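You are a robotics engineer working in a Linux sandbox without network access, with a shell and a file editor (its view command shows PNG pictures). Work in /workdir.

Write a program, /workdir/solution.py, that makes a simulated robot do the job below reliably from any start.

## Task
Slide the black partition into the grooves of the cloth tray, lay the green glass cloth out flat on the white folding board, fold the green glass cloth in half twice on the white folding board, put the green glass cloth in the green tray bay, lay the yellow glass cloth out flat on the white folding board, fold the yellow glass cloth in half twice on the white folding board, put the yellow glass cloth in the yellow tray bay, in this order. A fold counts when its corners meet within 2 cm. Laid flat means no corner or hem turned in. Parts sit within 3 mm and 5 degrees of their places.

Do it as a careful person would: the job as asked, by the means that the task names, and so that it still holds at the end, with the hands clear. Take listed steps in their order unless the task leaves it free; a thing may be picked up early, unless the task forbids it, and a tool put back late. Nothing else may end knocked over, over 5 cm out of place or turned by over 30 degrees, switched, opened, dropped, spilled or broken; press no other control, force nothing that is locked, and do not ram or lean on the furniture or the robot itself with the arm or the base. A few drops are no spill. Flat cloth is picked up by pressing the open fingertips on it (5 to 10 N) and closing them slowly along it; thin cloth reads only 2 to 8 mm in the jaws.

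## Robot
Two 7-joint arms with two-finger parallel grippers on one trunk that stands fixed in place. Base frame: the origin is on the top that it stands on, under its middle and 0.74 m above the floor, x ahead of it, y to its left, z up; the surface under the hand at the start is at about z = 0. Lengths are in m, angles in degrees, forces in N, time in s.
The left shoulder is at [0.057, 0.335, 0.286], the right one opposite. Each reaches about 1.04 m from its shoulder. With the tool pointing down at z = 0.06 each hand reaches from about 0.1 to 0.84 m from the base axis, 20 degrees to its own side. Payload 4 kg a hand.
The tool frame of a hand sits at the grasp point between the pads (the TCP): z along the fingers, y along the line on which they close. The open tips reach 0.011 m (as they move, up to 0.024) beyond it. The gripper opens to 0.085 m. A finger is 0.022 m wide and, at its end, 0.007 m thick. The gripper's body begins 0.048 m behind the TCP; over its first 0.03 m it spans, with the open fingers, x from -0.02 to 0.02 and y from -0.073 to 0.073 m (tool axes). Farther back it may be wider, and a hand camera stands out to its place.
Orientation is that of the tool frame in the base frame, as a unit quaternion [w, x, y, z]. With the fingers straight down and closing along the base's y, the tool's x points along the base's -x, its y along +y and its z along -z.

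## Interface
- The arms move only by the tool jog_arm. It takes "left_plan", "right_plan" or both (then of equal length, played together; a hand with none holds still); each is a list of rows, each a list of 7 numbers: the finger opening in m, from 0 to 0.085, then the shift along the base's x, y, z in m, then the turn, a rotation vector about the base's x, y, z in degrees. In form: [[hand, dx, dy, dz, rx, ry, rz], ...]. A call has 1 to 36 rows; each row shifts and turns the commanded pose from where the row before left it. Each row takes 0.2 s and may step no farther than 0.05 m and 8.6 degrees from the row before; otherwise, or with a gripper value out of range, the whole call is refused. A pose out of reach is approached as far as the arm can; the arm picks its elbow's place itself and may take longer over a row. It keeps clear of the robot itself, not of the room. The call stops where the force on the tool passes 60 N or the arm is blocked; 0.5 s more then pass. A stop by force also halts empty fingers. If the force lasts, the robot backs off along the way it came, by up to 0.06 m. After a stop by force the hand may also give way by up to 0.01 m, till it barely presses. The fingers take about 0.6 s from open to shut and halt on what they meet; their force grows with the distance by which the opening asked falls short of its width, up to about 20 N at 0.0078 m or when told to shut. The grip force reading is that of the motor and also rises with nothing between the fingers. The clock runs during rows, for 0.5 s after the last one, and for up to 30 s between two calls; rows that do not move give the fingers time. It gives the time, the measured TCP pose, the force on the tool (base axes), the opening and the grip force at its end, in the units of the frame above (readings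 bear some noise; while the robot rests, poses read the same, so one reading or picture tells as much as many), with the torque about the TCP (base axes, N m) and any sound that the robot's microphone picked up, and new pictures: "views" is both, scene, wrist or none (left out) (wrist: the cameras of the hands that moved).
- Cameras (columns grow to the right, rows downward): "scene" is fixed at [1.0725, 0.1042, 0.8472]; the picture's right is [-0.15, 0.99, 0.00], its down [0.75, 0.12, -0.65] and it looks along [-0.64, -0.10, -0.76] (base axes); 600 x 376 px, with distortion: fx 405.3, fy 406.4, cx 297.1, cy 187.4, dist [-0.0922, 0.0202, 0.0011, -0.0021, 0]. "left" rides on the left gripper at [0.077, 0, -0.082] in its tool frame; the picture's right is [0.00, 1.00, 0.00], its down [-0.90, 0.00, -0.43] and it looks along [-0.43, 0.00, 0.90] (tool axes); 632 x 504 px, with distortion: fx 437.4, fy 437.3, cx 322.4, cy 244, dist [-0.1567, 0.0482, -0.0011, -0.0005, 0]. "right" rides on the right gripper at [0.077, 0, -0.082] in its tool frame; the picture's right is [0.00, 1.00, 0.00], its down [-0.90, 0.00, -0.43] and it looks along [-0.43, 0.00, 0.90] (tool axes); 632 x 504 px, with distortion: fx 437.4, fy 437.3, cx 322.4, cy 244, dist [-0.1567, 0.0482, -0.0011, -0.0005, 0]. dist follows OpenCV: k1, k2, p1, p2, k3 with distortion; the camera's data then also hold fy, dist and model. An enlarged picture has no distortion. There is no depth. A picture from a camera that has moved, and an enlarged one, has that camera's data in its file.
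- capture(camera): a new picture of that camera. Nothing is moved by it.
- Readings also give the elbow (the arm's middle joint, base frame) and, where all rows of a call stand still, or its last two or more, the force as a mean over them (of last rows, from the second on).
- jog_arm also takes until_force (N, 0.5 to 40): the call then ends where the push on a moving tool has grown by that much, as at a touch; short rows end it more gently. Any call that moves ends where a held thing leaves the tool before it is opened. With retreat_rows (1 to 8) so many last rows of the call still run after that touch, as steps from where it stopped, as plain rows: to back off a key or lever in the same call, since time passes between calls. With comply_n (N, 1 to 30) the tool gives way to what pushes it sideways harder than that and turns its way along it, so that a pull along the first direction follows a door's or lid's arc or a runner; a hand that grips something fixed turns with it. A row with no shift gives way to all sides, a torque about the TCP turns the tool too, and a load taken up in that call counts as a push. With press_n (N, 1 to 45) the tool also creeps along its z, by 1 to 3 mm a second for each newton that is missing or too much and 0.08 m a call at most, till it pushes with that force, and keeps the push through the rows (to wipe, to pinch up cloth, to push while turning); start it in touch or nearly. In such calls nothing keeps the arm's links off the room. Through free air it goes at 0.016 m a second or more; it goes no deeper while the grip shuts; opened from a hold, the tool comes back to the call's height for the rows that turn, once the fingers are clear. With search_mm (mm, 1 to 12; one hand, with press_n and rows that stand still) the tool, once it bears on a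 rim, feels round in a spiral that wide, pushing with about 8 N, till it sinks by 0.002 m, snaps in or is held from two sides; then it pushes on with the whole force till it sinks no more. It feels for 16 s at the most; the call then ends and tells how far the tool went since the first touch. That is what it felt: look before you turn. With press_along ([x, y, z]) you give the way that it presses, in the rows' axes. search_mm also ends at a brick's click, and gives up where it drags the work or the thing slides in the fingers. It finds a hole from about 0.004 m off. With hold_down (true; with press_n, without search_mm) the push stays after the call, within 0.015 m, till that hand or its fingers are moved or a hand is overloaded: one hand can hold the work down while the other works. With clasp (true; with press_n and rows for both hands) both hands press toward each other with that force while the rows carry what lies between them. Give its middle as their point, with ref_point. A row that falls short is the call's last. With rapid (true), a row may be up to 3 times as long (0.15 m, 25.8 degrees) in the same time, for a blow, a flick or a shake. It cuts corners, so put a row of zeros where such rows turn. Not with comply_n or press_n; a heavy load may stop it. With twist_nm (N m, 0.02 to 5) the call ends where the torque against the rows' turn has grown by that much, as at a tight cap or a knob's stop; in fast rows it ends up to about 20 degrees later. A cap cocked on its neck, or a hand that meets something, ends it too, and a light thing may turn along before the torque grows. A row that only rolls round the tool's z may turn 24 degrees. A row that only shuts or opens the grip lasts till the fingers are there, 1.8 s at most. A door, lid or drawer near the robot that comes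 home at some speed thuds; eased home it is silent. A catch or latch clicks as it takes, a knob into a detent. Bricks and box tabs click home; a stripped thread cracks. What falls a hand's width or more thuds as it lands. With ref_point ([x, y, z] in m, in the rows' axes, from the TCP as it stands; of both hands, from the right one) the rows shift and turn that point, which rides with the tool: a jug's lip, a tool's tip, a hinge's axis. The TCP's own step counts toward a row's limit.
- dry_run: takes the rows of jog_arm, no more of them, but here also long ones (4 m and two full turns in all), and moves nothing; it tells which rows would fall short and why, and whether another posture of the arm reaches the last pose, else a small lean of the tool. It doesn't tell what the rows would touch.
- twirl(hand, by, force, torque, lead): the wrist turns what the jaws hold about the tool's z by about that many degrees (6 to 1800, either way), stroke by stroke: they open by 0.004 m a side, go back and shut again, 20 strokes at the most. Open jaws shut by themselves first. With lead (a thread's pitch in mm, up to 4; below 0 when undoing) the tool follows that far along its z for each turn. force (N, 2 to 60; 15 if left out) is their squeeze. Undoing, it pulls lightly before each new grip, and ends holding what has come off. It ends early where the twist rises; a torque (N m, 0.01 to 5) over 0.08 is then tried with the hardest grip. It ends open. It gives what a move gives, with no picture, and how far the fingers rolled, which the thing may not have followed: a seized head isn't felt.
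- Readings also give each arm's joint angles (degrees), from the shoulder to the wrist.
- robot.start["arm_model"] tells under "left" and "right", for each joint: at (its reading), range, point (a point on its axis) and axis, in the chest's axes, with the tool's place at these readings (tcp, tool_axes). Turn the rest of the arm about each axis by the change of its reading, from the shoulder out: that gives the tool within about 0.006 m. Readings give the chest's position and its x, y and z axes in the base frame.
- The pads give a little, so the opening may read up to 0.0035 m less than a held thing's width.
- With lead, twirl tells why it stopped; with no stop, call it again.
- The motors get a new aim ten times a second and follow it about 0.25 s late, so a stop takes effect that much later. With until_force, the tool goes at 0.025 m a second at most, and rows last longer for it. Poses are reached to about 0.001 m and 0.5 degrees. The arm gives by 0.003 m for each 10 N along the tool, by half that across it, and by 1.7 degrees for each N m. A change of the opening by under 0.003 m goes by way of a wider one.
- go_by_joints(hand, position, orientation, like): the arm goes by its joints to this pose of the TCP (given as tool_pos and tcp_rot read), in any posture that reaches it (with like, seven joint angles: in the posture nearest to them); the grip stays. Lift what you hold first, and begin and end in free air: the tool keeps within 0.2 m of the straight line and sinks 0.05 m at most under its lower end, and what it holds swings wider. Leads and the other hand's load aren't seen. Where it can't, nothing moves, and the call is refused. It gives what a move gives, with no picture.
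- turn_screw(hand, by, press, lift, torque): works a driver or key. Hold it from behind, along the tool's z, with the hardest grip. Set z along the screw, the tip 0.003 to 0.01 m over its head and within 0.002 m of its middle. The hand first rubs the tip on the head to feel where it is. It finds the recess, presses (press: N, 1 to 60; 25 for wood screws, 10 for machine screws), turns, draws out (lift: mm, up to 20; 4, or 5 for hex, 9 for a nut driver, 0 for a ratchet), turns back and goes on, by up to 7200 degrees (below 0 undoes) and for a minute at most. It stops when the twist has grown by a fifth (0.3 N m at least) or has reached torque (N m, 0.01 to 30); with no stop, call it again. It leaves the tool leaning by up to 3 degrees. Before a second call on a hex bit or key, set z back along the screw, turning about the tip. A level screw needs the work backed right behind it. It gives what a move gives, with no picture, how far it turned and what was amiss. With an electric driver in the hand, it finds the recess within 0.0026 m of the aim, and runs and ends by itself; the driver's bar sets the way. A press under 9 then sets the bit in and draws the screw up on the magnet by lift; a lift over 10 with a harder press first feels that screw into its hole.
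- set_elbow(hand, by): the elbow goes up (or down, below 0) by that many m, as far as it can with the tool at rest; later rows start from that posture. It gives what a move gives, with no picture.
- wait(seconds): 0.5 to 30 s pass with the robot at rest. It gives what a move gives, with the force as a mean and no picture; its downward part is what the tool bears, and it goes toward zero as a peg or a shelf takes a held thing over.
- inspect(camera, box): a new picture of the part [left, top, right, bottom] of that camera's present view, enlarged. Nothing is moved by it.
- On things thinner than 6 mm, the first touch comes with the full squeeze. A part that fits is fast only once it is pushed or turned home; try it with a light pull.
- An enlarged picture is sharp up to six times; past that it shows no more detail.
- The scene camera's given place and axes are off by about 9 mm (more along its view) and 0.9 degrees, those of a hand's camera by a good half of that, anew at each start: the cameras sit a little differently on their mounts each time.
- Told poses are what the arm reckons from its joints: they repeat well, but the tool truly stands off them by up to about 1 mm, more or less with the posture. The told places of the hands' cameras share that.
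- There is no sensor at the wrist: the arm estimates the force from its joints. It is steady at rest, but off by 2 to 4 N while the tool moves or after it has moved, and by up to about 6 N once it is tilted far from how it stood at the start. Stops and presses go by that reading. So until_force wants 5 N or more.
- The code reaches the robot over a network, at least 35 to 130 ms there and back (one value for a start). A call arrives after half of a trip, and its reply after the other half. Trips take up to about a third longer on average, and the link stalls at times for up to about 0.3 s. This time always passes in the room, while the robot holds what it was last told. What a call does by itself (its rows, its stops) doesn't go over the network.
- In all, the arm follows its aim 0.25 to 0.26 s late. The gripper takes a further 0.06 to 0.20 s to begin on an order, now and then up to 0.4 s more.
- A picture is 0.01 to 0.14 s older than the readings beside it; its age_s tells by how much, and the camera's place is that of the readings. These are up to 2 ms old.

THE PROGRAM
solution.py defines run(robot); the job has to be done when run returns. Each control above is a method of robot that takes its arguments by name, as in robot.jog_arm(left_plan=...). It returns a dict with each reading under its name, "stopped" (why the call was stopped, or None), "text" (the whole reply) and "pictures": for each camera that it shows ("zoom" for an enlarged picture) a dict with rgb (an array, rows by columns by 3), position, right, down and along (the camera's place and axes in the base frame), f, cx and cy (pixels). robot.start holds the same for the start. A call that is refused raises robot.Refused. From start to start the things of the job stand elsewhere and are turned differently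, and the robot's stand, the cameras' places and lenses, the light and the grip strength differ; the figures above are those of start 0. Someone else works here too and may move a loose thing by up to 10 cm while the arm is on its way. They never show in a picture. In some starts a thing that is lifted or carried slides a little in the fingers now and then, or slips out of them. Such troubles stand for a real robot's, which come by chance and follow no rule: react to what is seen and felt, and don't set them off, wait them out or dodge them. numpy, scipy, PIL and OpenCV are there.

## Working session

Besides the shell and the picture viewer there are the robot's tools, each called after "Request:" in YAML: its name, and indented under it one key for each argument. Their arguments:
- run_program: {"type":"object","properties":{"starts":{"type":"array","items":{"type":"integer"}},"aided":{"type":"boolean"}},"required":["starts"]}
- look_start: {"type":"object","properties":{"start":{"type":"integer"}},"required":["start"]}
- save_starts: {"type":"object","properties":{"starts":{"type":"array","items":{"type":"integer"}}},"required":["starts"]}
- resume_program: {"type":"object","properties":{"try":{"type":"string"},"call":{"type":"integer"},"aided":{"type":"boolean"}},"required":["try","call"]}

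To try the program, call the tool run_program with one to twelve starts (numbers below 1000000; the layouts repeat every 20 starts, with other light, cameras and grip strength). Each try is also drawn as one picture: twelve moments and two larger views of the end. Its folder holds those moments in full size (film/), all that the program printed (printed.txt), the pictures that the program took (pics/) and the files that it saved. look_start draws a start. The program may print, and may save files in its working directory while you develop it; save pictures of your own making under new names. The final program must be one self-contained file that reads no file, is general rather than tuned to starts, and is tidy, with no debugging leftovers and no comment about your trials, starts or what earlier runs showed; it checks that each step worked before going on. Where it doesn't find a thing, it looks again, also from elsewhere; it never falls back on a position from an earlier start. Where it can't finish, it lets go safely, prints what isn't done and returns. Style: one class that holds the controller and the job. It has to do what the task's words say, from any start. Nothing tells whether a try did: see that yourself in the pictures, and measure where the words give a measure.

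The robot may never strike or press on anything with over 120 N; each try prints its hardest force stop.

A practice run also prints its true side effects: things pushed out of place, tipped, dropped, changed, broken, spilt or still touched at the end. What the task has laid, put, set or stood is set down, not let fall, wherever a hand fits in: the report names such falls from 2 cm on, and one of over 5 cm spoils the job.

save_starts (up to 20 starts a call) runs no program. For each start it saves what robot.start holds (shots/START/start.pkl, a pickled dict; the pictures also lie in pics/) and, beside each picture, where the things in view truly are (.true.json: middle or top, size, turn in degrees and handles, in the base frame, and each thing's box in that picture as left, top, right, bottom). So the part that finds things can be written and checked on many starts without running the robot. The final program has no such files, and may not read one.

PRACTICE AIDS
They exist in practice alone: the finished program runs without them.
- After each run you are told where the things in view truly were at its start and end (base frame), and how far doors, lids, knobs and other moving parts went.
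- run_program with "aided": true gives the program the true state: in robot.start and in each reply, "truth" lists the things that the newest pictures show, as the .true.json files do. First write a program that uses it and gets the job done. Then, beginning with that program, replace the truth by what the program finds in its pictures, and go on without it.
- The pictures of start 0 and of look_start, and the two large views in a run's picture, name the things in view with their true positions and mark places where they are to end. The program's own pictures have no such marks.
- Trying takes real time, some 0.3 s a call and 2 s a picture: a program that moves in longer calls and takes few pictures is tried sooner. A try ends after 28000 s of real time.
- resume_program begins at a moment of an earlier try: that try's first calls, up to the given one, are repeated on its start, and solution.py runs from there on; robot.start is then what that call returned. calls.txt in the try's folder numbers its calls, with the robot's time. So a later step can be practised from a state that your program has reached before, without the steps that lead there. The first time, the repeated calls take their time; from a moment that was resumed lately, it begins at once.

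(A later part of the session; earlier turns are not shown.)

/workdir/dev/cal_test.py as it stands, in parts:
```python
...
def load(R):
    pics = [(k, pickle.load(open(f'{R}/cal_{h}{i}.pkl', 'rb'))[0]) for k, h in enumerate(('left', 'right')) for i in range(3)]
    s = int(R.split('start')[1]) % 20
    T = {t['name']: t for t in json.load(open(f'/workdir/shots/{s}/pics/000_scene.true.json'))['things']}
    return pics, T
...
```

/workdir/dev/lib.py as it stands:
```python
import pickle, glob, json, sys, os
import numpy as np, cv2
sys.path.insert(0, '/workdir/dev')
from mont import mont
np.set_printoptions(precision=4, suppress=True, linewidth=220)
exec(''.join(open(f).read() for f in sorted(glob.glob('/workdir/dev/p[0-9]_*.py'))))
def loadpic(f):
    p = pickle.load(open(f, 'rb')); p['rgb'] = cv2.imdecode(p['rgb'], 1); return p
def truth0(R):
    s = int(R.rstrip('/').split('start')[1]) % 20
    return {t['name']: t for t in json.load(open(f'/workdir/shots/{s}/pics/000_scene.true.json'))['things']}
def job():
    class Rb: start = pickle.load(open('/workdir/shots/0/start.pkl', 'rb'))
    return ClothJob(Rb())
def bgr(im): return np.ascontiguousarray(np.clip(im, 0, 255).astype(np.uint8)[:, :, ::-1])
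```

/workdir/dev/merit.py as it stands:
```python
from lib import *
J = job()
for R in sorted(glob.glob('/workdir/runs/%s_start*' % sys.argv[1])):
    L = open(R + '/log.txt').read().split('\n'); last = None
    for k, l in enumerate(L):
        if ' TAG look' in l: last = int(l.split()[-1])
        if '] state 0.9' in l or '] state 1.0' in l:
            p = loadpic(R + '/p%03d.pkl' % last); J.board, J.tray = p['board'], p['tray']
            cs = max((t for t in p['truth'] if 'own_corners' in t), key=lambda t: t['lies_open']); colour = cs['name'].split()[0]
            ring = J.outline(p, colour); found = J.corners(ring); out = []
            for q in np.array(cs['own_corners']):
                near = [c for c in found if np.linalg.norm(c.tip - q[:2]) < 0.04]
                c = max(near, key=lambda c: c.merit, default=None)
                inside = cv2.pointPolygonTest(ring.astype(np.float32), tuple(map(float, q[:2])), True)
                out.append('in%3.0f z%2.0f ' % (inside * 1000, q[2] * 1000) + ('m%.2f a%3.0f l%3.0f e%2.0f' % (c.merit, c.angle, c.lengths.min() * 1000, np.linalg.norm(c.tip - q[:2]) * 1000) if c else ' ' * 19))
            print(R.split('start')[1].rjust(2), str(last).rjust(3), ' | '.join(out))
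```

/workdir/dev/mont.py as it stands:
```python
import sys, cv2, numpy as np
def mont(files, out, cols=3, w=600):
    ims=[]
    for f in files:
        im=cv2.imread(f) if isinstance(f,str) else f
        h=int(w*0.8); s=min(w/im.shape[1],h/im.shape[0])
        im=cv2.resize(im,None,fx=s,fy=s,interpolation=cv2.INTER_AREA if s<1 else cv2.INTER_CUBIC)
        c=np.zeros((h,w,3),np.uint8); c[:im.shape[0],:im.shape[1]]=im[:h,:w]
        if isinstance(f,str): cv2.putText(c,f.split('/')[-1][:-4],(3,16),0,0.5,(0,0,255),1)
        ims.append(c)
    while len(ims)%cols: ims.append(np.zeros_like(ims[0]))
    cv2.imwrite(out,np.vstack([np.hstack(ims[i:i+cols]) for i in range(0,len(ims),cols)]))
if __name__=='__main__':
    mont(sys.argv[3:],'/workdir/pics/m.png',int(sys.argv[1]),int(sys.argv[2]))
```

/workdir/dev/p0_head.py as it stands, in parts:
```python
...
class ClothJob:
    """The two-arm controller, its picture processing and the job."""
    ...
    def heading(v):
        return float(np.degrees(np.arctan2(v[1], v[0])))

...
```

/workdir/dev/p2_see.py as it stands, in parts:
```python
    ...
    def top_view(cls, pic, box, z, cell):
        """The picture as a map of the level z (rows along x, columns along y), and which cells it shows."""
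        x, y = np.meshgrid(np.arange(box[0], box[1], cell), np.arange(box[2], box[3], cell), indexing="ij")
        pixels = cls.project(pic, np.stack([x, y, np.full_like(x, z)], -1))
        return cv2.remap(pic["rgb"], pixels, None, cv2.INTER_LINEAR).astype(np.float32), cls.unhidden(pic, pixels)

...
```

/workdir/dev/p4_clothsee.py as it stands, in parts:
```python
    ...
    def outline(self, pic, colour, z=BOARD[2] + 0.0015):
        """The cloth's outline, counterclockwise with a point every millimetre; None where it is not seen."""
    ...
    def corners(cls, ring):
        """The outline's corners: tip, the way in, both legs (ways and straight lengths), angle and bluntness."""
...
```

View /workdir/pics/m.png

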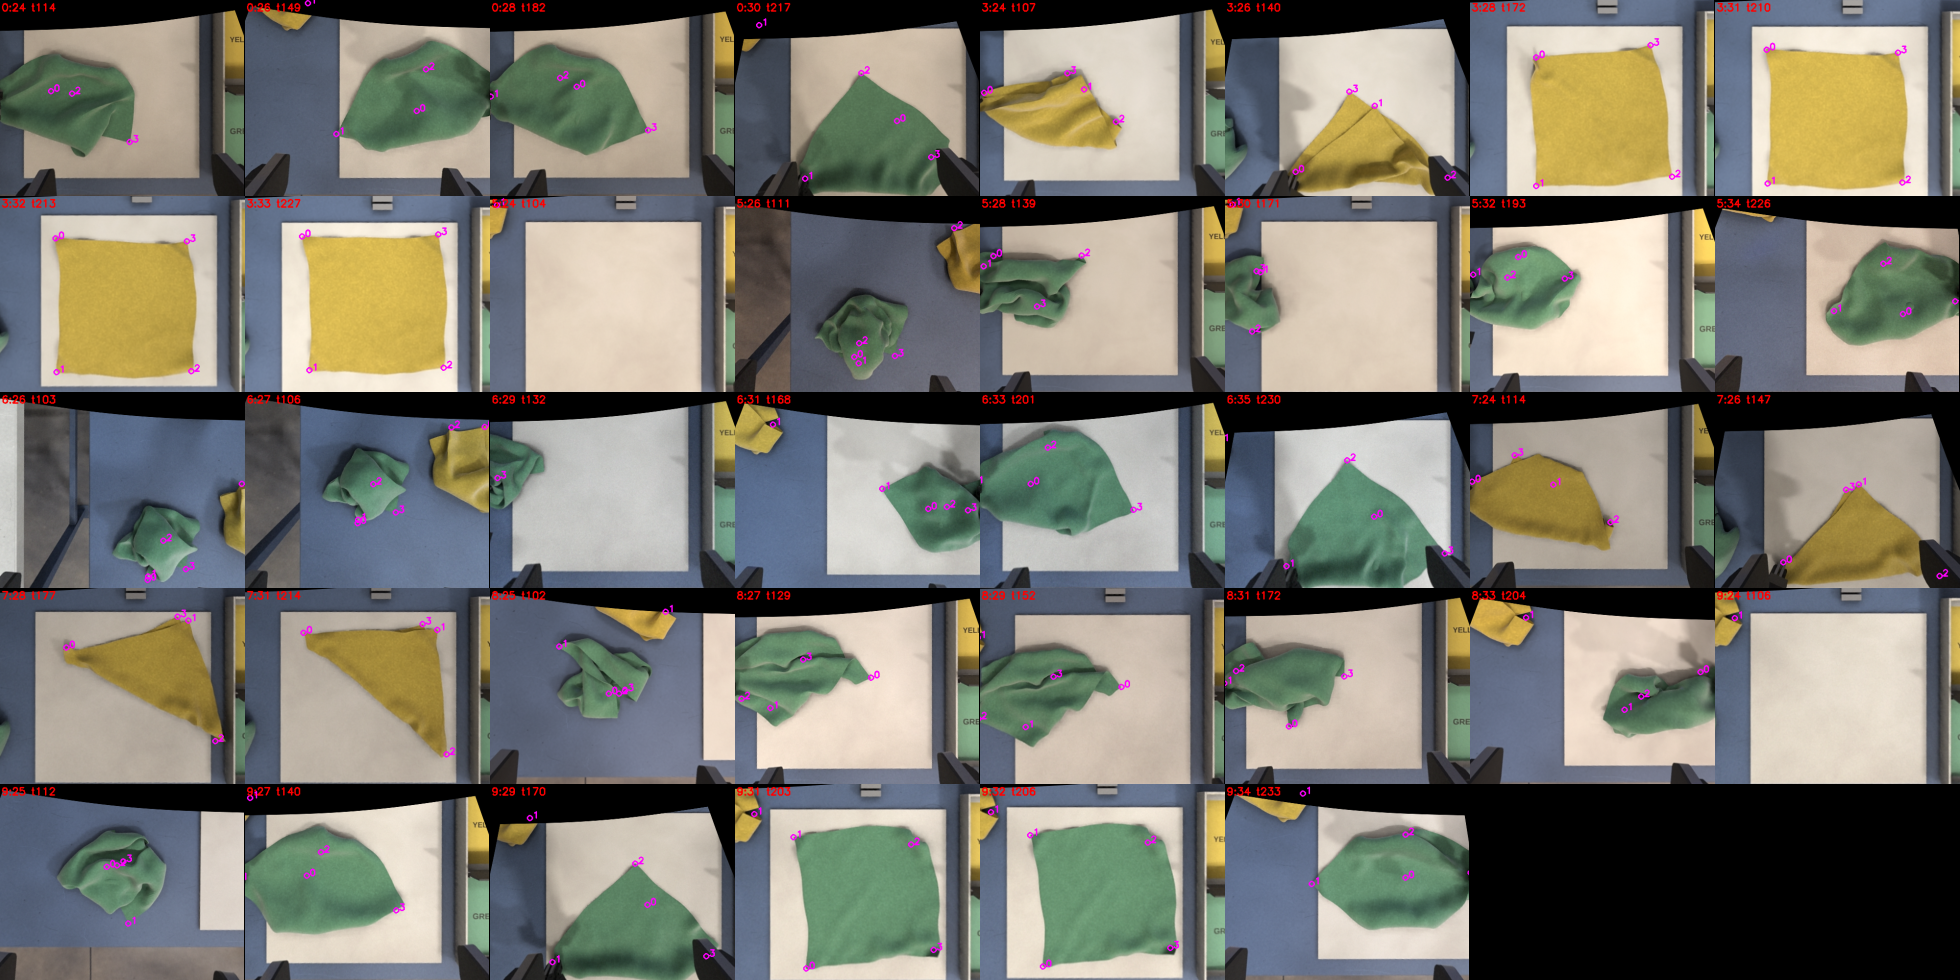

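```bash
cd /workdir/dev; cat > heaps.py <<'E'
from lib import *
J = job(); ims = []
for R, n, colour in (('033_start0', 22, 'green'), ('033_start2', 22, 'green'), ('033_start3', 22, 'yellow'), ('033_start7', 22, 'yellow')):
    p = loadpic('/workdir/runs/%s/p%03d.pkl' % (R, n)); J.board, J.tray = p['board'], p['tray']
    ring = J.outline(p, colour, 0.0015); c = ring.mean(0)
    box = (c[0] - 0.14, c[0] + 0.14, c[1] - 0.14, c[1] + 0.14); im = bgr(J.top_view(p, box, 0.002, 0.0004)[0] * 1.3)
    px = lambda q: (int((q[1] - box[2]) * 2500), int((q[0] - box[0]) * 2500))
    for t in p['truth']:
        for k, q in enumerate(t.get('own_corners', [])):
            cv2.circle(im, px(q), 5, (255, 0, 255), 2); cv2.putText(im, str(k), (px(q)[0] + 6, px(q)[1]), 0, 0.6, (255, 0, 255), 2)
    for k in J.corners(ring):
        print(R, k.tip, round(k.merit, 2), round(k.angle), k.lengths, round(k.blunt, 4))
        for leg, l in zip(k.legs, k.lengths): cv2.line(im, px(k.tip), px(k.tip + leg * l), (0, 0, 255), 1)
        cv2.putText(im, '%.2f' % k.merit, px(k.tip - 0.012 * k.inward), 0, 0.6, (255, 255, 255), 2)
    ims.append(im)
mont(ims, '/workdir/pics/m.png', 2, 700)
E
python3 heaps.py
```

```text
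033_start0 [ 0.7172 -0.2443] 0.64 82 [0.051 0.03 ] 0.0023
033_start0 [ 0.6015 -0.3737] 0.41 103 [0.03  0.075] 0.0014
033_start0 [ 0.5271 -0.2431] 0.08 115 [0.03  0.012] 0.0009
033_start0 [ 0.5641 -0.1719] 0.0 31 [0.021 0.012] 0.0078
033_start2 [ 0.7026 -0.1764] 0.56 81 [0.048 0.03 ] 0.0026
033_start2 [ 0.519  -0.2338] 0.34 97 [0.03  0.015] 0.0029
033_start2 [ 0.6304 -0.3338] 0.15 113 [0.027 0.069] 0.0013
033_start2 [ 0.5735 -0.1169] 0.05 121 [0.06  0.048] 0.0024
033_start3 [ 0.2607 -0.1061] 0.96 84 [0.072 0.093] 0.0018
033_start3 [ 0.2827 -0.2405] 0.6 81 [0.039 0.03 ] 0.0024
033_start3 [ 0.4025 -0.0778] 0.51 98 [0.027 0.054] 0.0024
033_start3 [ 0.3826 -0.0975] 0.41 82 [0.012 0.024] 0.0014
033_start3 [ 0.4487 -0.1097] 0.41 106 [0.054 0.069] 0.0014
033_start3 [ 0.3735 -0.0806] 0.34 82 [0.042 0.027] 0.0035
033_start3 [ 0.2658 -0.1907] 0.0 133 [0.012 0.018] 0.0005
033_start3 [ 0.2692 -0.2068] 0.0 133 [0.012 0.015] 0.0002
033_start3 [ 0.3362 -0.2375] 0.0 20 [0.012 0.015] 0.0043
033_start7 [ 0.2742 -0.1093] 0.96 84 [0.072 0.09 ] 0.002
033_start7 [ 0.2941 -0.2441] 0.62 82 [0.039 0.03 ] 0.0024
033_start7 [ 0.4166 -0.0839] 0.52 99 [0.03  0.054] 0.0023
033_start7 [ 0.4624 -0.1154] 0.41 106 [0.054 0.066] 0.0016
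033_start7 [ 0.3873 -0.0856] 0.3 82 [0.045 0.018] 0.0035
033_start7 [ 0.279  -0.1892] 0.0 143 [0.021 0.015] 0.0004
```

View /workdir/pics/m.png

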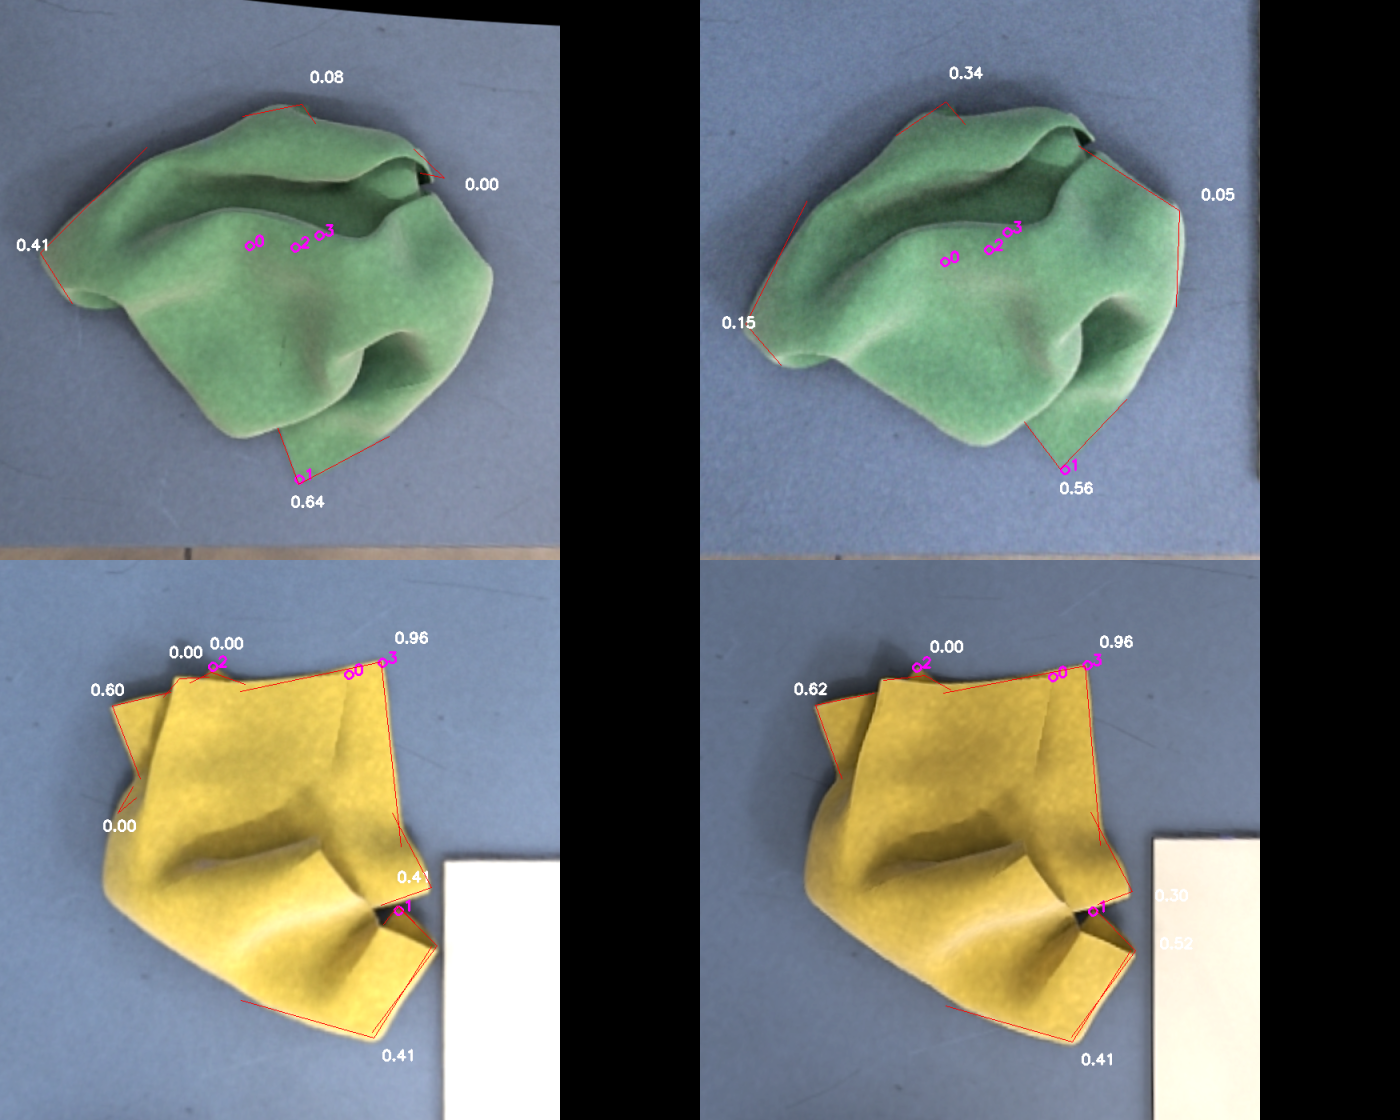

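```bash
cd /workdir/runs; grep -h NOTE 033_start*/log.txt | sed 's/^\[[^]]*\] //' | sed 's/[0-9.]\+/N/g' | sort | uniq -c | sort -rn | head -20 | cut -c1-420; cat ../dev/e7.py | head -40; cat 033_start4/calls.txt | tail -8 | cut -c1-200; cat 033_start10/calls.txt | tail -6 | cut -c1-200; grep -n "" 033_start11/calls.txt | sed -n 48,64p | cut -c1-200; ls 033_start4
```

```text
    602 NOTE ['stops so far: N']
    254 NOTE ['stops so far: N, the hardest at N N']
    105 NOTE ['right hand out of reach, approached as far as the arm can: row N (row N: the arm would meet the other arm; short by N m and N degrees)']
     25 NOTE ['right hand out of reach, approached as far as the arm can: row N (row N: the arm would meet the other arm; short by N m and N degrees)', 'stops so far: N']
     11 NOTE ['stopped in row N (right hand): the held thing left the tool; the commanded pose is now the measured one']
      6 NOTE ['stopped in row N (left hand): the held thing left the tool; the commanded pose is now the measured one']
      6 NOTE ["right hand out of reach, approached as far as the arm can: row N (row N: the arm would meet the robot's body; short by N m and N degrees)"]
      4 NOTE ['right hand out of reach, approached as far as the arm can: row N (row N: the arm would meet the other arm; short by N m and N degrees)', 'stops so far: N, the hardest at N N']
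      4 NOTE ["stopped in row N (left hand): the force on the tool changed by as much as was asked; the commanded pose now lies on the row's line, as far along as the tool got"]
      2 NOTE ['stops so far: N', 'stopped in row N (right hand): the held thing left the tool; the commanded pose is now the measured one']
      2 NOTE ['stops so far: N', 'stopped in row N (left hand): the held thing left the tool; the commanded pose is now the measured one']
      2 NOTE ['stops so far: N', 'stopped in row N (left hand): the arm was blocked (arm near the other arm); the commanded pose is now the measured one']
      2 NOTE ['left hand out of reach, approached as far as the arm can: row N (row N: the arm would meet the other arm; short by N m and N degrees)']
      1 NOTE ['stops so far: N, the hardest at N N', 'stopped in row N (left hand): the force on the tool passed its limit at N N (the readings are from after the stop); the commanded pose is now the measured one']
      1 NOTE ['right hand out of reach, approached as far as the arm can: row N (row N: joint N at its end (N is at the shoulder); short by N m and N degrees)']
      1 NOTE ['left hand out of reach, approached as far as the arm can: row N (row N: joint N at its end (N is at the shoulder); short by N m and N degrees)']
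      1 NOTE ["stopped in row N (right hand): the force on the tool changed by as much as was asked; the commanded pose now lies on the row's line, as far along as the tool got"]
def run(robot):
    s = Base(robot); s.truth = robot.start['truth']
    B = np.array(s.thing('white')['top']); T = np.array(s.thing('cloth tray')['centre']); P = np.array(s.thing('partition')['centre'])
    def joints(h): s.log(h, s.last[h + '_joint angles'], s.last[h + '_elbow'])
    s.path({'left': [((0.35, 0.45, 0.30), down(0))], 'right': [((0.35, -0.40, 0.30), down(0))]})
    for h, sg in (('right', -1), ('left', 1)):
        for i, (yaw, back, z) in enumerate(((0, 0.15, 0.42), (90, 0.12, 0.30), (180, 0.10, 0.24))):
            xy = B[:2] - vec(sg * yaw) * back + ([0, -0.06] if h == 'right' and yaw != 90 else [0, -0.08] if h == 'right' else 0) + [-0.05 * (yaw > 0), 0]
            s.view(h, xy[0], xy[1], z, 0, f'cal_{h}{i}', sg * yaw); joints(h)
        if h == 'right': s.go('right', (0.35, -0.40, 0.30), down(-90))
    s.view('left', T[0] + 0.02, T[1], 0.26, 0, 'tray180', 180); joints('left')
    s.view('left', T[0] - 0.02, T[1], 0.26, 0, 'tray0', 0); joints('left')
    for sg in (-1, 1):
        s.view('left', T[0], T[1] + sg * 0.085, 0.20, 0, None, 0)
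        p = s.pic('left'); u, v = project(p, [T[0], T[1] + sg * 0.092, 0.03])
        robot.inspect(camera='left', box=[int(u - 55), int(v - 44), int(u + 55), int(v + 44)])
    s.view('left', T[0] - 0.0, T[1] + 0.02, 0.20, 0, 'tray90', 90); joints('left')
    p = s.pic('left'); u, v = project(p, [T[0], T[1] + 0.092, 0.02])
    robot.inspect(camera='left', box=[int(u - 55), int(v - 44), int(u + 55), int(v + 44)])
    s.view('left', P[0], P[1] - 0.09, 0.30, 0, 'part90', 90); joints('left')
    s.view('left', P[0] - 0.05, P[1], 0.26, 0, 'part0', 0); joints('left')
315 598.6 s jog_arm
316 599.8 s jog_arm
317 599.9 s capture
318 605.5 s jog_arm
319 606.7 s jog_arm
320 607.9 s jog_arm
321 612.0 s jog_arm
322 612.1 s capture
41 50.0 s jog_arm
42 52.1 s jog_arm
43 53.9 s jog_arm
44 55.4 s jog_arm
45 56.7 s jog_arm
46 58.7 s jog_arm
48:48 68.7 s jog_arm
49:49 68.8 s capture
50:50 71.2 s jog_arm
51:51 73.7 s jog_arm
52:52 74.9 s jog_arm
53:53 77.0 s jog_arm
54:54 78.7 s jog_arm
55:55 80.1 s jog_arm
56:56 81.3 s jog_arm
57:57 82.4 s jog_arm
58:58 82.5 s capture
59:59 83.3 s jog_arm
60:60 85.5 s jog_arm
61:61 85.6 s capture
62:62 89.5 s jog_arm
63:63 89.5 s capture
64:64 90.7 s jog_arm
calls.txt
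film
film.png
log.txt
p001.pkl
p002.pkl
p003.pkl
p004.pkl
p005.pkl
p006.pkl
p007.pkl
p008.pkl
p009.pkl
p010.pkl
p011.pkl
p012.pkl
p013.pkl
p014.pkl
p015.pkl
p016.pkl
p017.pkl
p018.pkl
p019.pkl
p020.pkl
p021.pkl
p022.pkl
p023.pkl
p024.pkl
p025.pkl
p026.pkl
p027.pkl
p028.pkl
p029.pkl
p030.pkl
p031.pkl
p032.pkl
p033.pkl
p034.pkl
p035.pkl
p036.pkl
p037.pkl
p038.pkl
p039.pkl
p040.pkl
p041.pkl
p042.pkl
p043.pkl
p044.pkl
p045.pkl
p046.pkl
p047.pkl
p048.pkl
p049.pkl
p050.pkl
p051.pkl
p052.pkl
p053.pkl
p054.pkl
p055.pkl
p056.pkl
p057.pkl
p058.pkl
p059.pkl
p060.pkl
p061.pkl
p062.pkl
p063.pkl
p064.pkl
p065.pkl
p066.pkl
p067.pkl
pics
printed.txt
solution.py
```

```bash
cd /workdir; python3 - <<'E'
import pickle, numpy as np
s = pickle.load(open('shots/0/start.pkl','rb'))
print(s.keys()); print({k:v for k,v in s['pictures']['scene'].items() if k!='rgb'})
print(s['arm_model']['left'])
E
find runs -name "*zoom*" | head; grep -l inspect dev/*.py
```

```text
dict_keys(['stopped', 'text', 'clock', 'left_tool_pos', 'left_tcp_rot', 'left_ft_force', 'left_torque', 'left_opening', 'left_finger_force', 'left_joint angles', 'left_elbow', 'right_tool_pos', 'right_tcp_rot', 'right_ft_force', 'right_torque', 'right_opening', 'right_finger_force', 'right_joint angles', 'right_elbow', 'chest position', 'chest axes', 'pictures', 'arm_model'])
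{'position': array([1.0725, 0.1042, 0.8472]), 'right': array([-0.1545,  0.988 ,  0.    ]), 'down': array([ 0.7513,  0.1175, -0.6494]), 'along': array([-0.6416, -0.1004, -0.7604]), 'f': 405.3, 'cx': 297.1, 'cy': 187.4, 'fy': 406.4, 'dist': array([-0.0922,  0.0202,  0.0011, -0.0021,  0.    ]), 'model': 'radial', 'age_s': 0.096}
{'at': [-28.56, 32.0, -60.43, 94.05, 29.17, 71.33, 142.2], 'range': [[-175.0, 175.0], [-126.0, 126.0], [-175.0, 175.0], [2.0, 145.0], [-175.0, 175.0], [-117.0, 117.0], [-175.0, 175.0]], 'point': [[0.06, 0.33, -0.1283], [0.0574, 0.3347, 0.0], [0.1523, 0.3936, 0.1784], [0.2476, 0.4419, 0.3598], [0.401, 0.316, 0.2959], [0.4802, 0.2543, 0.2619], [0.4801, 0.2544, 0.0945]], 'axis': [[0.0, 0.0, -1.0], [-0.4781, 0.8783, 0.0], [0.4654, 0.2534, 0.8481], [0.4119, 0.7861, -0.4609], [0.7486, -0.5803, -0.3207], [0.6129, 0.7902, 0.0009], [0.0001, 0.001, -1.0]], 'slides': [False, False, False, False, False, False, False], 'tcp': [0.4801, 0.2545, -0.0476], 'tool_axes': [[-1.0, 0.0, -0.0001], [0.0, 1.0, 0.001], [0.0001, 0.001, -1.0]]}
runs/011_start11/pics/027_zoom.json
runs/011_start11/pics/027_zoom.png
runs/004_start0/pics/022_zoom.json
runs/004_start0/pics/022_zoom.png
runs/004_start0/pics/027_zoom.json
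runs/004_start0/pics/027_zoom.png
dev/e7.py
```

```bash
cd /workdir/runs; cat 011_start11/pics/027_zoom.json; echo; cat 011_start11/pics/026*.json | head -c 1200; echo; python3 -c "
import cv2; print(cv2.imread('011_start11/pics/027_zoom.png').shape)"; grep -h "passed its limit" -B3 -A2 033_start*/log.txt | cut -c1-330; for s in 4 10 11; do grep -n "left the tool" -B2 -A1 033_start$s/log.txt | head -5 | cut -c1-220; done; grep -n "" 033_start4/calls.txt | sed -n 40,48p; grep -n "" 033_start11/calls.txt | sed -n 40,48p
```

```text
{"position": [0.5197, 0.3806, 0.2004], "right": [-0.0058, 1.0, 0.0013], "down": [0.9032, 0.0047, 0.4291], "along": [0.4291, 0.0037, -0.9032], "f": 2276.5, "cx": 438.5, "cy": 1337.3, "age_s": 0.056}
{"position": [0.5197, 0.3806, 0.2004], "right": [-0.0059, 1.0, 0.0013], "down": [0.9032, 0.0048, 0.4292], "along": [0.4292, 0.0036, -0.9032], "f": 437.4, "cx": 322.4, "cy": 244.0, "fy": 437.3, "dist": [-0.1567, 0.0482, -0.0011, -0.0005, 0], "model": "radial", "age_s": 0.043}
(504, 632, 3)
[4127 t=1016.6] agreement left 0.83
[4127 t=1016.6] TAG hover 94
[4133 t=1017.8]   jog 3 {} ('l', [0.627, 0.161, 0.03, 220.24, 0.0, 0.0], 'F', [-0.1, 0.2, -0.7], 'o', 0.0525, 'j7', -30.1, 'el', [0.36, 0.12, 0.49])
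[4146 t=1020.1] NOTE ['stops so far: 1, the hardest at 60 N', 'stopped in row 6 (left hand): the force on the tool passed its limit at 60 N (the readings are from after the stop); the commanded pose is now the measured one']
[4146 t=1020.1]   jog 6 {'press_n': 6.0} ('l', [0.628, 0.162, 0.034, 220.602, -0.119, 0.322], 'F', [-1.5, 0.6, -3.1], 'o', 0.0067, 'j7', -30.9, 'el', [0.36, 0.12, 0.5])
[4148 t=1020.9] NOTE ['stops so far: 1, the hardest at 60 N']
44-[139 t=62.7]   jog 4 {} ('l', [0.32, 0.13, 0.053, 90.0, -0.162, -0.324], 'F', [2.0, -2.1, 0.3], 'o', 0.0028, 'j7', 30.5, 'el', [0.26, 0.25, 0.65])
45-[142 t=64.3]   jog 5 {} ('l', [0.319, 0.131, 0.118, 90.0, 0.0, -0.324], 'F', [0.7, -0.8, -1.9], 'o', 0.004, 'j7', 36.8, 'el', [0.21, 0.29, 0.68])
46:[144 t=65.5] NOTE ['stopped in row 3 (left hand): the held thing left the tool; the commanded pose is now the measured one']
47-[144 t=65.5]   jog 7 {} ('l', [0.368, 0.131, 0.118, 90.0, 0.0, -0.324], 'F', [1.5, -2.2, -0.1], 'o', 0.0, 'j7', 41.3, 'el', [0.24, 0.29, 0.67])
46-[140 t=62.2]   jog 5 {} ('l', [0.319, 0.18, 0.118, 89.919, -0.162, 0.324], 'F', [0.8, -2.6, -0.9], 'o', 0.0027, 'j7', 45.3, 'el', [0.2, 0.31, 0.68])
47-[144 t=64.2]   jog 7 {} ('l', [0.535, 0.185, 0.12, 90.0, -0.081, -0.081], 'F', [-0.1, -0.4, -2.8], 'o', 0.004, 'j7', 59.7, 'el', [0.32, 0.32, 0.62])
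48:[147 t=65.3] NOTE ['stopped in row 4 (left hand): the held thing left the tool; the commanded pose is now the measured one']
49-[147 t=65.3]   jog 11 {'rapid': True} ('r', [0.364, -0.312, 0.254, -74.382, 5.063, -0.533], 'F', [1.0, -1.8, -1.4], 'o', 0.0853, 'j7', 101.1, 'el', [0.06, -0.34, 0.71])
40:40 57.5 s capture
41:41 58.6 s jog_arm
42:42 60.7 s jog_arm
43:43 62.7 s jog_arm
44:44 64.3 s jog_arm
45:45 65.5 s jog_arm
46:46 67.5 s jog_arm
47:47 67.6 s capture
48:48 69.6 s jog_arm
40:40 53.9 s jog_arm
41:41 54.0 s capture
42:42 55.0 s jog_arm
43:43 57.9 s jog_arm
44:44 60.6 s jog_arm
45:45 62.2 s jog_arm
46:46 64.2 s jog_arm
47:47 65.3 s jog_arm
48:48 68.7 s jog_arm
```

View /workdir/runs/033_start10/film.png

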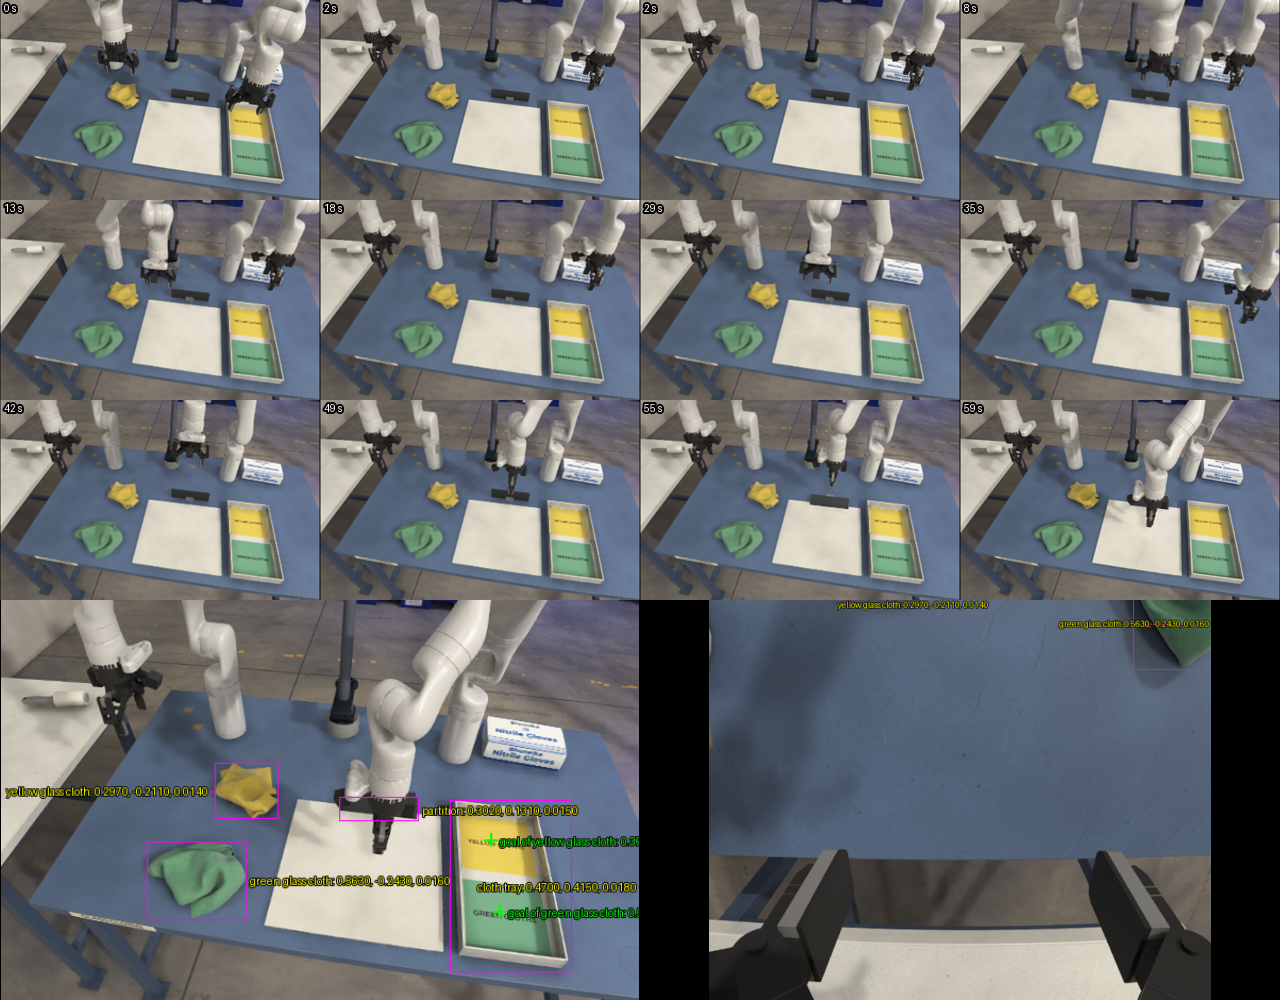

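```bash
cd /workdir/dev; python3 - <<'E'
from lib import *
for s in range(20):
    T = truth0('start%d' % s); out = []
    for c in ('green', 'yellow'):
        t = T[c + ' glass cloth']; q = np.array(t['own_corners'])[:, :2]
        out.append('%s %s open %.2f d=%s hd %4.0f' % (c[0], np.round(t['centre'][:2], 2), t['lies_open'], [int(1000 * np.linalg.norm(q[a] - q[b])) for a, b in itertools.combinations(range(4), 2)], ClothJob.heading(q[1] - t['centre'][:2])))
    print(s, T['white folding board']['top'][:2], *out)
E
python3 merit.py 033 | head -40
```

```text
0 [0.535, 0.105] g [ 0.61 -0.25] open 0.36 d=[119, 23, 35, 116, 122, 13] hd    2 y [ 0.31 -0.2 ] open 0.29 d=[119, 67, 17, 151, 124, 84] hd   54
1 [0.535, 0.105] g [ 0.61 -0.18] open 0.36 d=[119, 24, 35, 115, 122, 12] hd   11 y [ 0.34 -0.28] open 0.30 d=[119, 68, 18, 151, 123, 85] hd   60
2 [0.535, 0.105] g [ 0.6  -0.21] open 0.36 d=[120, 22, 34, 116, 122, 12] hd   20 y [ 0.34 -0.26] open 0.30 d=[120, 68, 17, 152, 124, 84] hd   81
3 [0.535, 0.105] g [ 0.59 -0.24] open 0.36 d=[119, 23, 35, 115, 122, 12] hd   -5 y [ 0.35 -0.16] open 0.30 d=[120, 68, 18, 153, 124, 85] hd   59
4 [0.535, 0.105] g [ 0.58 -0.22] open 0.35 d=[119, 23, 35, 116, 123, 13] hd   10 y [ 0.32 -0.22] open 0.30 d=[119, 67, 17, 150, 123, 83] hd   76
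5 [0.435, 0.155] g [ 0.48 -0.18] open 0.36 d=[119, 23, 35, 115, 122, 12] hd   14 y [ 0.22 -0.15] open 0.30 d=[119, 67, 17, 151, 123, 84] hd   81
6 [0.485, 0.155] g [ 0.58 -0.19] open 0.36 d=[118, 23, 35, 115, 121, 13] hd    0 y [ 0.32 -0.2 ] open 0.30 d=[119, 68, 17, 152, 124, 84] hd   63
7 [0.535, 0.105] g [ 0.61 -0.23] open 0.36 d=[118, 23, 35, 115, 122, 13] hd   12 y [ 0.36 -0.16] open 0.30 d=[118, 68, 18, 150, 123, 85] hd   58
8 [0.535, 0.105] g [ 0.58 -0.25] open 0.36 d=[119, 23, 34, 115, 122, 13] hd    4 y [ 0.37 -0.22] open 0.30 d=[119, 67, 18, 151, 123, 84] hd   61
9 [0.485, 0.105] g [ 0.54 -0.24] open 0.36 d=[119, 23, 35, 115, 122, 13] hd   13 y [ 0.28 -0.17] open 0.30 d=[121, 67, 17, 153, 125, 84] hd   62
10 [0.485, 0.105] g [ 0.56 -0.24] open 0.35 d=[119, 23, 35, 115, 122, 13] hd   10 y [ 0.3  -0.21] open 0.30 d=[119, 67, 18, 151, 123, 84] hd   70
11 [0.535, 0.155] g [ 0.6 -0.2] open 0.36 d=[119, 23, 35, 116, 122, 12] hd   13 y [ 0.33 -0.2 ] open 0.30 d=[120, 67, 18, 152, 123, 84] hd   49
12 [0.535, 0.105] g [ 0.61 -0.23] open 0.36 d=[120, 24, 35, 116, 123, 13] hd    3 y [ 0.35 -0.16] open 0.30 d=[120, 67, 18, 151, 124, 84] hd   49
13 [0.535, 0.105] g [ 0.62 -0.25] open 0.36 d=[119, 23, 35, 115, 123, 13] hd    7 y [ 0.36 -0.28] open 0.29 d=[118, 68, 18, 151, 123, 85] hd   60
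14 [0.535, 0.155] g [ 0.59 -0.19] open 0.36 d=[119, 24, 35, 115, 122, 12] hd    2 y [ 0.33 -0.2 ] open 0.29 d=[118, 68, 17, 150, 123, 84] hd   73
15 [0.535, 0.105] g [ 0.56 -0.24] open 0.35 d=[119, 24, 36, 115, 123, 13] hd    7 y [ 0.37 -0.22] open 0.30 d=[119, 68, 18, 151, 123, 85] hd   62
16 [0.435, 0.155] g [ 0.5 -0.2] open 0.36 d=[119, 24, 35, 115, 122, 13] hd    4 y [ 0.24 -0.13] open 0.30 d=[120, 68, 18, 152, 124, 85] hd   58
17 [0.435, 0.105] g [ 0.48 -0.26] open 0.36 d=[119, 24, 35, 116, 123, 12] hd   -1 y [ 0.27 -0.22] open 0.30 d=[119, 67, 18, 151, 123, 84] hd   62
18 [0.535, 0.105] g [ 0.6  -0.22] open 0.36 d=[119, 24, 35, 115, 123, 12] hd    8 y [ 0.32 -0.23] open 0.30 d=[119, 68, 17, 151, 124, 84] hd   64
19 [0.485, 0.105] g [ 0.55 -0.24] open 0.35 d=[119, 23, 35, 115, 122, 13] hd   16 y [ 0.28 -0.24] open 0.30 d=[120, 68, 17, 152, 124, 84] hd   80
 0  32 in -3 z 6 m0.88 a 81 l105 e 2 | in -1 z 6 m0.01 a128 l 30 e 2 | in  9 z 6 m0.08 a116 l 21 e11 | in 28 z 6 m0.01 a132 l 69 e39
 0  34 in -3 z 6 m0.89 a 88 l 48 e 1 | in -2 z 6 m0.01 a131 l 27 e 3 | in  9 z 6 m0.09 a115 l 21 e12 | in 28 z 6 m0.01 a132 l 69 e39
 0  54 in -2 z 6 m0.12 a 70 l 27 e 2 | in  8 z 6 m0.06 a117 l 18 e18 | in -3 z 6 m0.52 a 85 l 30 e 3 | in -2 z 6 m0.57 a 81 l 33 e 2
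 0  57 in -2 z 6 m0.55 a 73 l 72 e 1 | in  8 z 6 m0.05 a119 l 18 e17 | in -4 z 6 m0.73 a 86 l162 e 3 | in -2 z 6 m0.74 a 87 l 33 e 2
 0  58 in -3 z 6 m0.48 a 72 l 69 e 1 | in  7 z 6 m0.08 a116 l 18 e17 | in -4 z 6 m0.93 a 86 l168 e 3 | in -2 z 7 m0.75 a 85 l 36 e 2
 0  59 in -3 z 6 m0.42 a 71 l 69 e 0 | in  8 z 6 m0.06 a118 l 18 e18 | in -3 z 6 m0.25 a103 l 18 e 0 | in -2 z 7 m0.72 a 83 l 36 e 1
 0  60 in -2 z 6 m0.50 a 72 l 75 e 0 | in  7 z 6 m0.07 a117 l 18 e17 | in -3 z 6 m0.26 a 93 l 21 e 3 | in -1 z 8 m0.73 a 83 l 36 e 1
 0  61 in -2 z 6 m0.46 a 71 l 75 e 1 | in  8 z 6 m0.05 a119 l 21 e18 | in -4 z 6 m0.88 a 87 l 99 e 3 | in -2 z 7 m0.73 a 83 l 36 e 1
 0  62 in -3 z 6 m0.49 a 72 l 75 e 0 | in  8 z 6 m0.05 a120 l 21 e18 | in -3 z 6 m0.70 a 86 l102 e 3 | in -2 z 8 m0.75 a 83 l 39 e 1
 0  65 in -2 z 6 m0.78 a 83 l 45 e 1 | in  8 z 6 m0.09 a115 l 18 e18 | in -3 z 6 m0.77 a 85 l126 e 1 | in -2 z 6 m0.73 a 86 l 33 e 1
 0  66 in -2 z 6 m0.64 a 81 l 45 e 1 | in  8 z 6 m0.06 a118 l 21 e18 | in -4 z 6 m0.82 a 87 l105 e 3 | in -1 z 8 m0.66 a 81 l 33 e 1
 0  67 in -2 z 6 m0.91 a 82 l108 e 1 | in  8 z 6 m0.10 a114 l 18 e18 | in -3 z 6 m0.43 a 84 l111 e 2 | in -1 z 8 m0.65 a 80 l 36 e 1
 0  68 in -2 z 6 m0.89 a 81 l105 e 0 | in  8 z 6 m0.08 a115 l 18 e17 | in -4 z 6 m0.57 a 92 l 24 e 2 | in -1 z 8 m0.66 a 81 l 33 e 1
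 0  69 in -3 z 6 m0.89 a 82 l117 e 1 | in  7 z 6 m0.09 a115 l 18 e16 | in -3 z 6 m0.41 a 85 l105 e 3 | in -1 z 8 m0.75 a 84 l 36 e 0
 0  70 in -3 z 6 m0.68 a 80 l105 e 0 | in  8 z 6 m0.03 a122 l 21 e17 | in -3 z 6 m0.54 a 85 l 93 e 2 | in -1 z 8 m0.66 a 80 l 36 e 1
 1  48 in -0 z11 m0.37 a 69 l 51 e 3 | in -3 z 7 m0.54 a 85 l 33 e 4 | in 13 z 6                     | in -1 z 6 m0.27 a 92 l 24 e 4
 1  49 in -0 z10 m0.37 a 70 l 39 e 3 | in -3 z 7 m0.54 a 83 l 48 e 4 | in  8 z 6 m0.01 a134 l 57 e 9 | in -1 z 6 m0.25 a 92 l 24 e 3
 1  50 in  1 z10 m0.40 a 70 l 51 e 3 | in -3 z 7 m0.87 a 88 l 57 e 4 | in -4 z 6 m0.87 a 95 l156 e 2 | in -0 z 6 m0.20 a 86 l 30 e 4
 1  51 in -3 z 6 m0.43 a 70 l 81 e 1 | in -3 z 7 m0.69 a 79 l 57 e 2 | in -4 z 6 m0.91 a 82 l 96 e 2 | in -2 z 6 m0.49 a 81 l 93 e 2
 2  35 in -4 z 6 m0.92 a 82 l102 e 4 | in  9 z 6 m0.01 a129 l 30 e15 | in -2 z 7 m0.66 a100 l 57 e 2 | in -2 z10 m0.96 a 92 l168 e 3
 2  36 in -4 z 6 m0.84 a 80 l 93 e 3 | in  9 z 6 m0.03 a123 l 30 e17 | in -3 z 7 m0.58 a101 l 48 e 2 | in -2 z11 m1.00 a 89 l171 e 2
 2  38 in -4 z 6 m0.58 a 73 l 84 e 4 | in 10 z 6 m0.03 a122 l 21 e17 | in -3 z 6 m0.99 a 90 l120 e 2 | in -3 z10 m0.94 a 83 l 93 e 2
 2  39 in -4 z 6 m0.57 a 73 l 84 e 4 | in  9 z 6 m0.09 a115 l 18 e19 | in -2 z 7 m1.00 a 88 l183 e 1 | in -4 z10 m0.93 a 83 l 84 e 2
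 2  40 in -4 z 6 m0.67 a 75 l 81 e 3 | in  9 z 6 m0.07 a117 l 18 e17 | in -2 z 7 m1.00 a 89 l180 e 1 | in -2 z10 m0.95 a 83 l 93 e 2
 2  41 in -5 z 6 m0.64 a 75 l 75 e 4 | in  9 z 6 m0.07 a118 l 21 e17 | in -2 z 7 m0.99 a 90 l177 e 1 | in -3 z10 m0.99 a 86 l 96 e 3
 3  28 in -3 z40 m0.44 a 85 l 12 e 3 | in -4 z 6 m0.99 a 87 l117 e 2 | in -7 z 6 m0.99 a 86 l117 e 5 | in -3 z 6 m1.00 a 89 l 87 e 2
 3  32 in -2 z 8 m0.58 a 76 l 93 e 1 | in -4 z 6 m0.51 a 83 l213 e 1 | in -5 z 6 m0.60 a102 l 84 e 6 | in -2 z 7 m0.99 a 89 l 66 e 1
 3  33 in -3 z 6 m0.72 a 77 l 87 e 1 | in -3 z 6 m0.62 a 83 l126 e 1 | in -6 z 6 m0.59 a103 l126 e 4 | in -3 z 7 m0.99 a 90 l141 e 2
 3  34 in -2 z 6 m0.56 a 75 l 84 e 1 | in -4 z 6 m0.61 a 83 l216 e 1 | in -5 z 6 m0.53 a101 l 42 e 4 | in -2 z 7 m1.00 a 89 l120 e 1
 3  35 in -2 z 6 m0.63 a 76 l 96 e 1 | in -3 z 6 m0.73 a 84 l219 e 1 | in -5 z 6 m0.59 a103 l138 e 4 | in -3 z 7 m1.00 a 89 l138 e 2
 3  36 in -3 z 6 m0.70 a 77 l 96 e 1 | in -4 z 6 m0.45 a 82 l216 e 2 | in -6 z 6 m0.54 a102 l 45 e 4 | in -3 z 7 m0.99 a 89 l123 e 2
 3  37 in -2 z 6 m0.64 a 76 l 96 e 0 | in -4 z 6 m0.70 a 84 l216 e 2 | in -5 z 6 m0.72 a100 l138 e 3 | in -4 z 7 m1.00 a 89 l156 e 2
 3  43 in -2 z 9 m0.75 a 78 l 78 e 1 | in -4 z 6 m0.51 a 83 l 30 e 3 | in-10 z 6 m0.02 a124 l 18 e10 | in -3 z 6 m1.00 a 88 l 72 e 2
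 3  44 in -2 z10 m0.88 a 81 l 75 e 2 | in -4 z 6 m0.71 a 87 l 33 e 3 | in -5 z 7 m0.94 a 93 l102 e 4 | in -3 z 6 m0.97 a 88 l 57 e 1
 3  45 in -2 z 9 m0.66 a 76 l 78 e 1 | in -4 z 6 m0.72 a 89 l 33 e 3 | in -5 z 6 m0.89 a 95 l 96 e 4 | in -3 z 7 m1.00 a 87 l123 e 2
 3  46 in -2 z 9 m0.69 a 76 l 78 e 0 | in -4 z 7 m0.73 a 88 l 36 e 2 | in -5 z 6 m0.94 a 93 l 78 e 3 | in -3 z 7 m1.00 a 87 l111 e 1
 3  47 in -2 z 8 m0.75 a 77 l 78 e 1 | in -4 z 7 m0.76 a 89 l 36 e 2 | in -5 z 6 m0.93 a 93 l 90 e 3 | in -2 z 7 m1.00 a 88 l132 e 1
 3  48 in -2 z 8 m0.78 a 78 l 81 e 1 | in -4 z 6 m0.72 a 87 l 36 e 3 | in -5 z 6 m0.88 a 95 l 93 e 4 | in -3 z 7 m1.00 a 88 l105 e 2
 3  51 in -2 z 9 m0.99 a 86 l 78 e 1 | in -4 z 6 m0.74 a 87 l 36 e 3 | in -5 z 6 m0.89 a 95 l 90 e 4 | in -3 z 6 m0.88 a 91 l 51 e 2
 3  52 in -2 z 8 m0.90 a 82 l 69 e 0 | in -4 z 6 m0.75 a 87 l 39 e 3 | in -5 z 6 m0.90 a 93 l 96 e 3 | in -3 z 7 m0.95 a 93 l111 e 2Exception ignored on flushing sys.stdout:
BrokenPipeError: [Errno 32] Broken pipe
```

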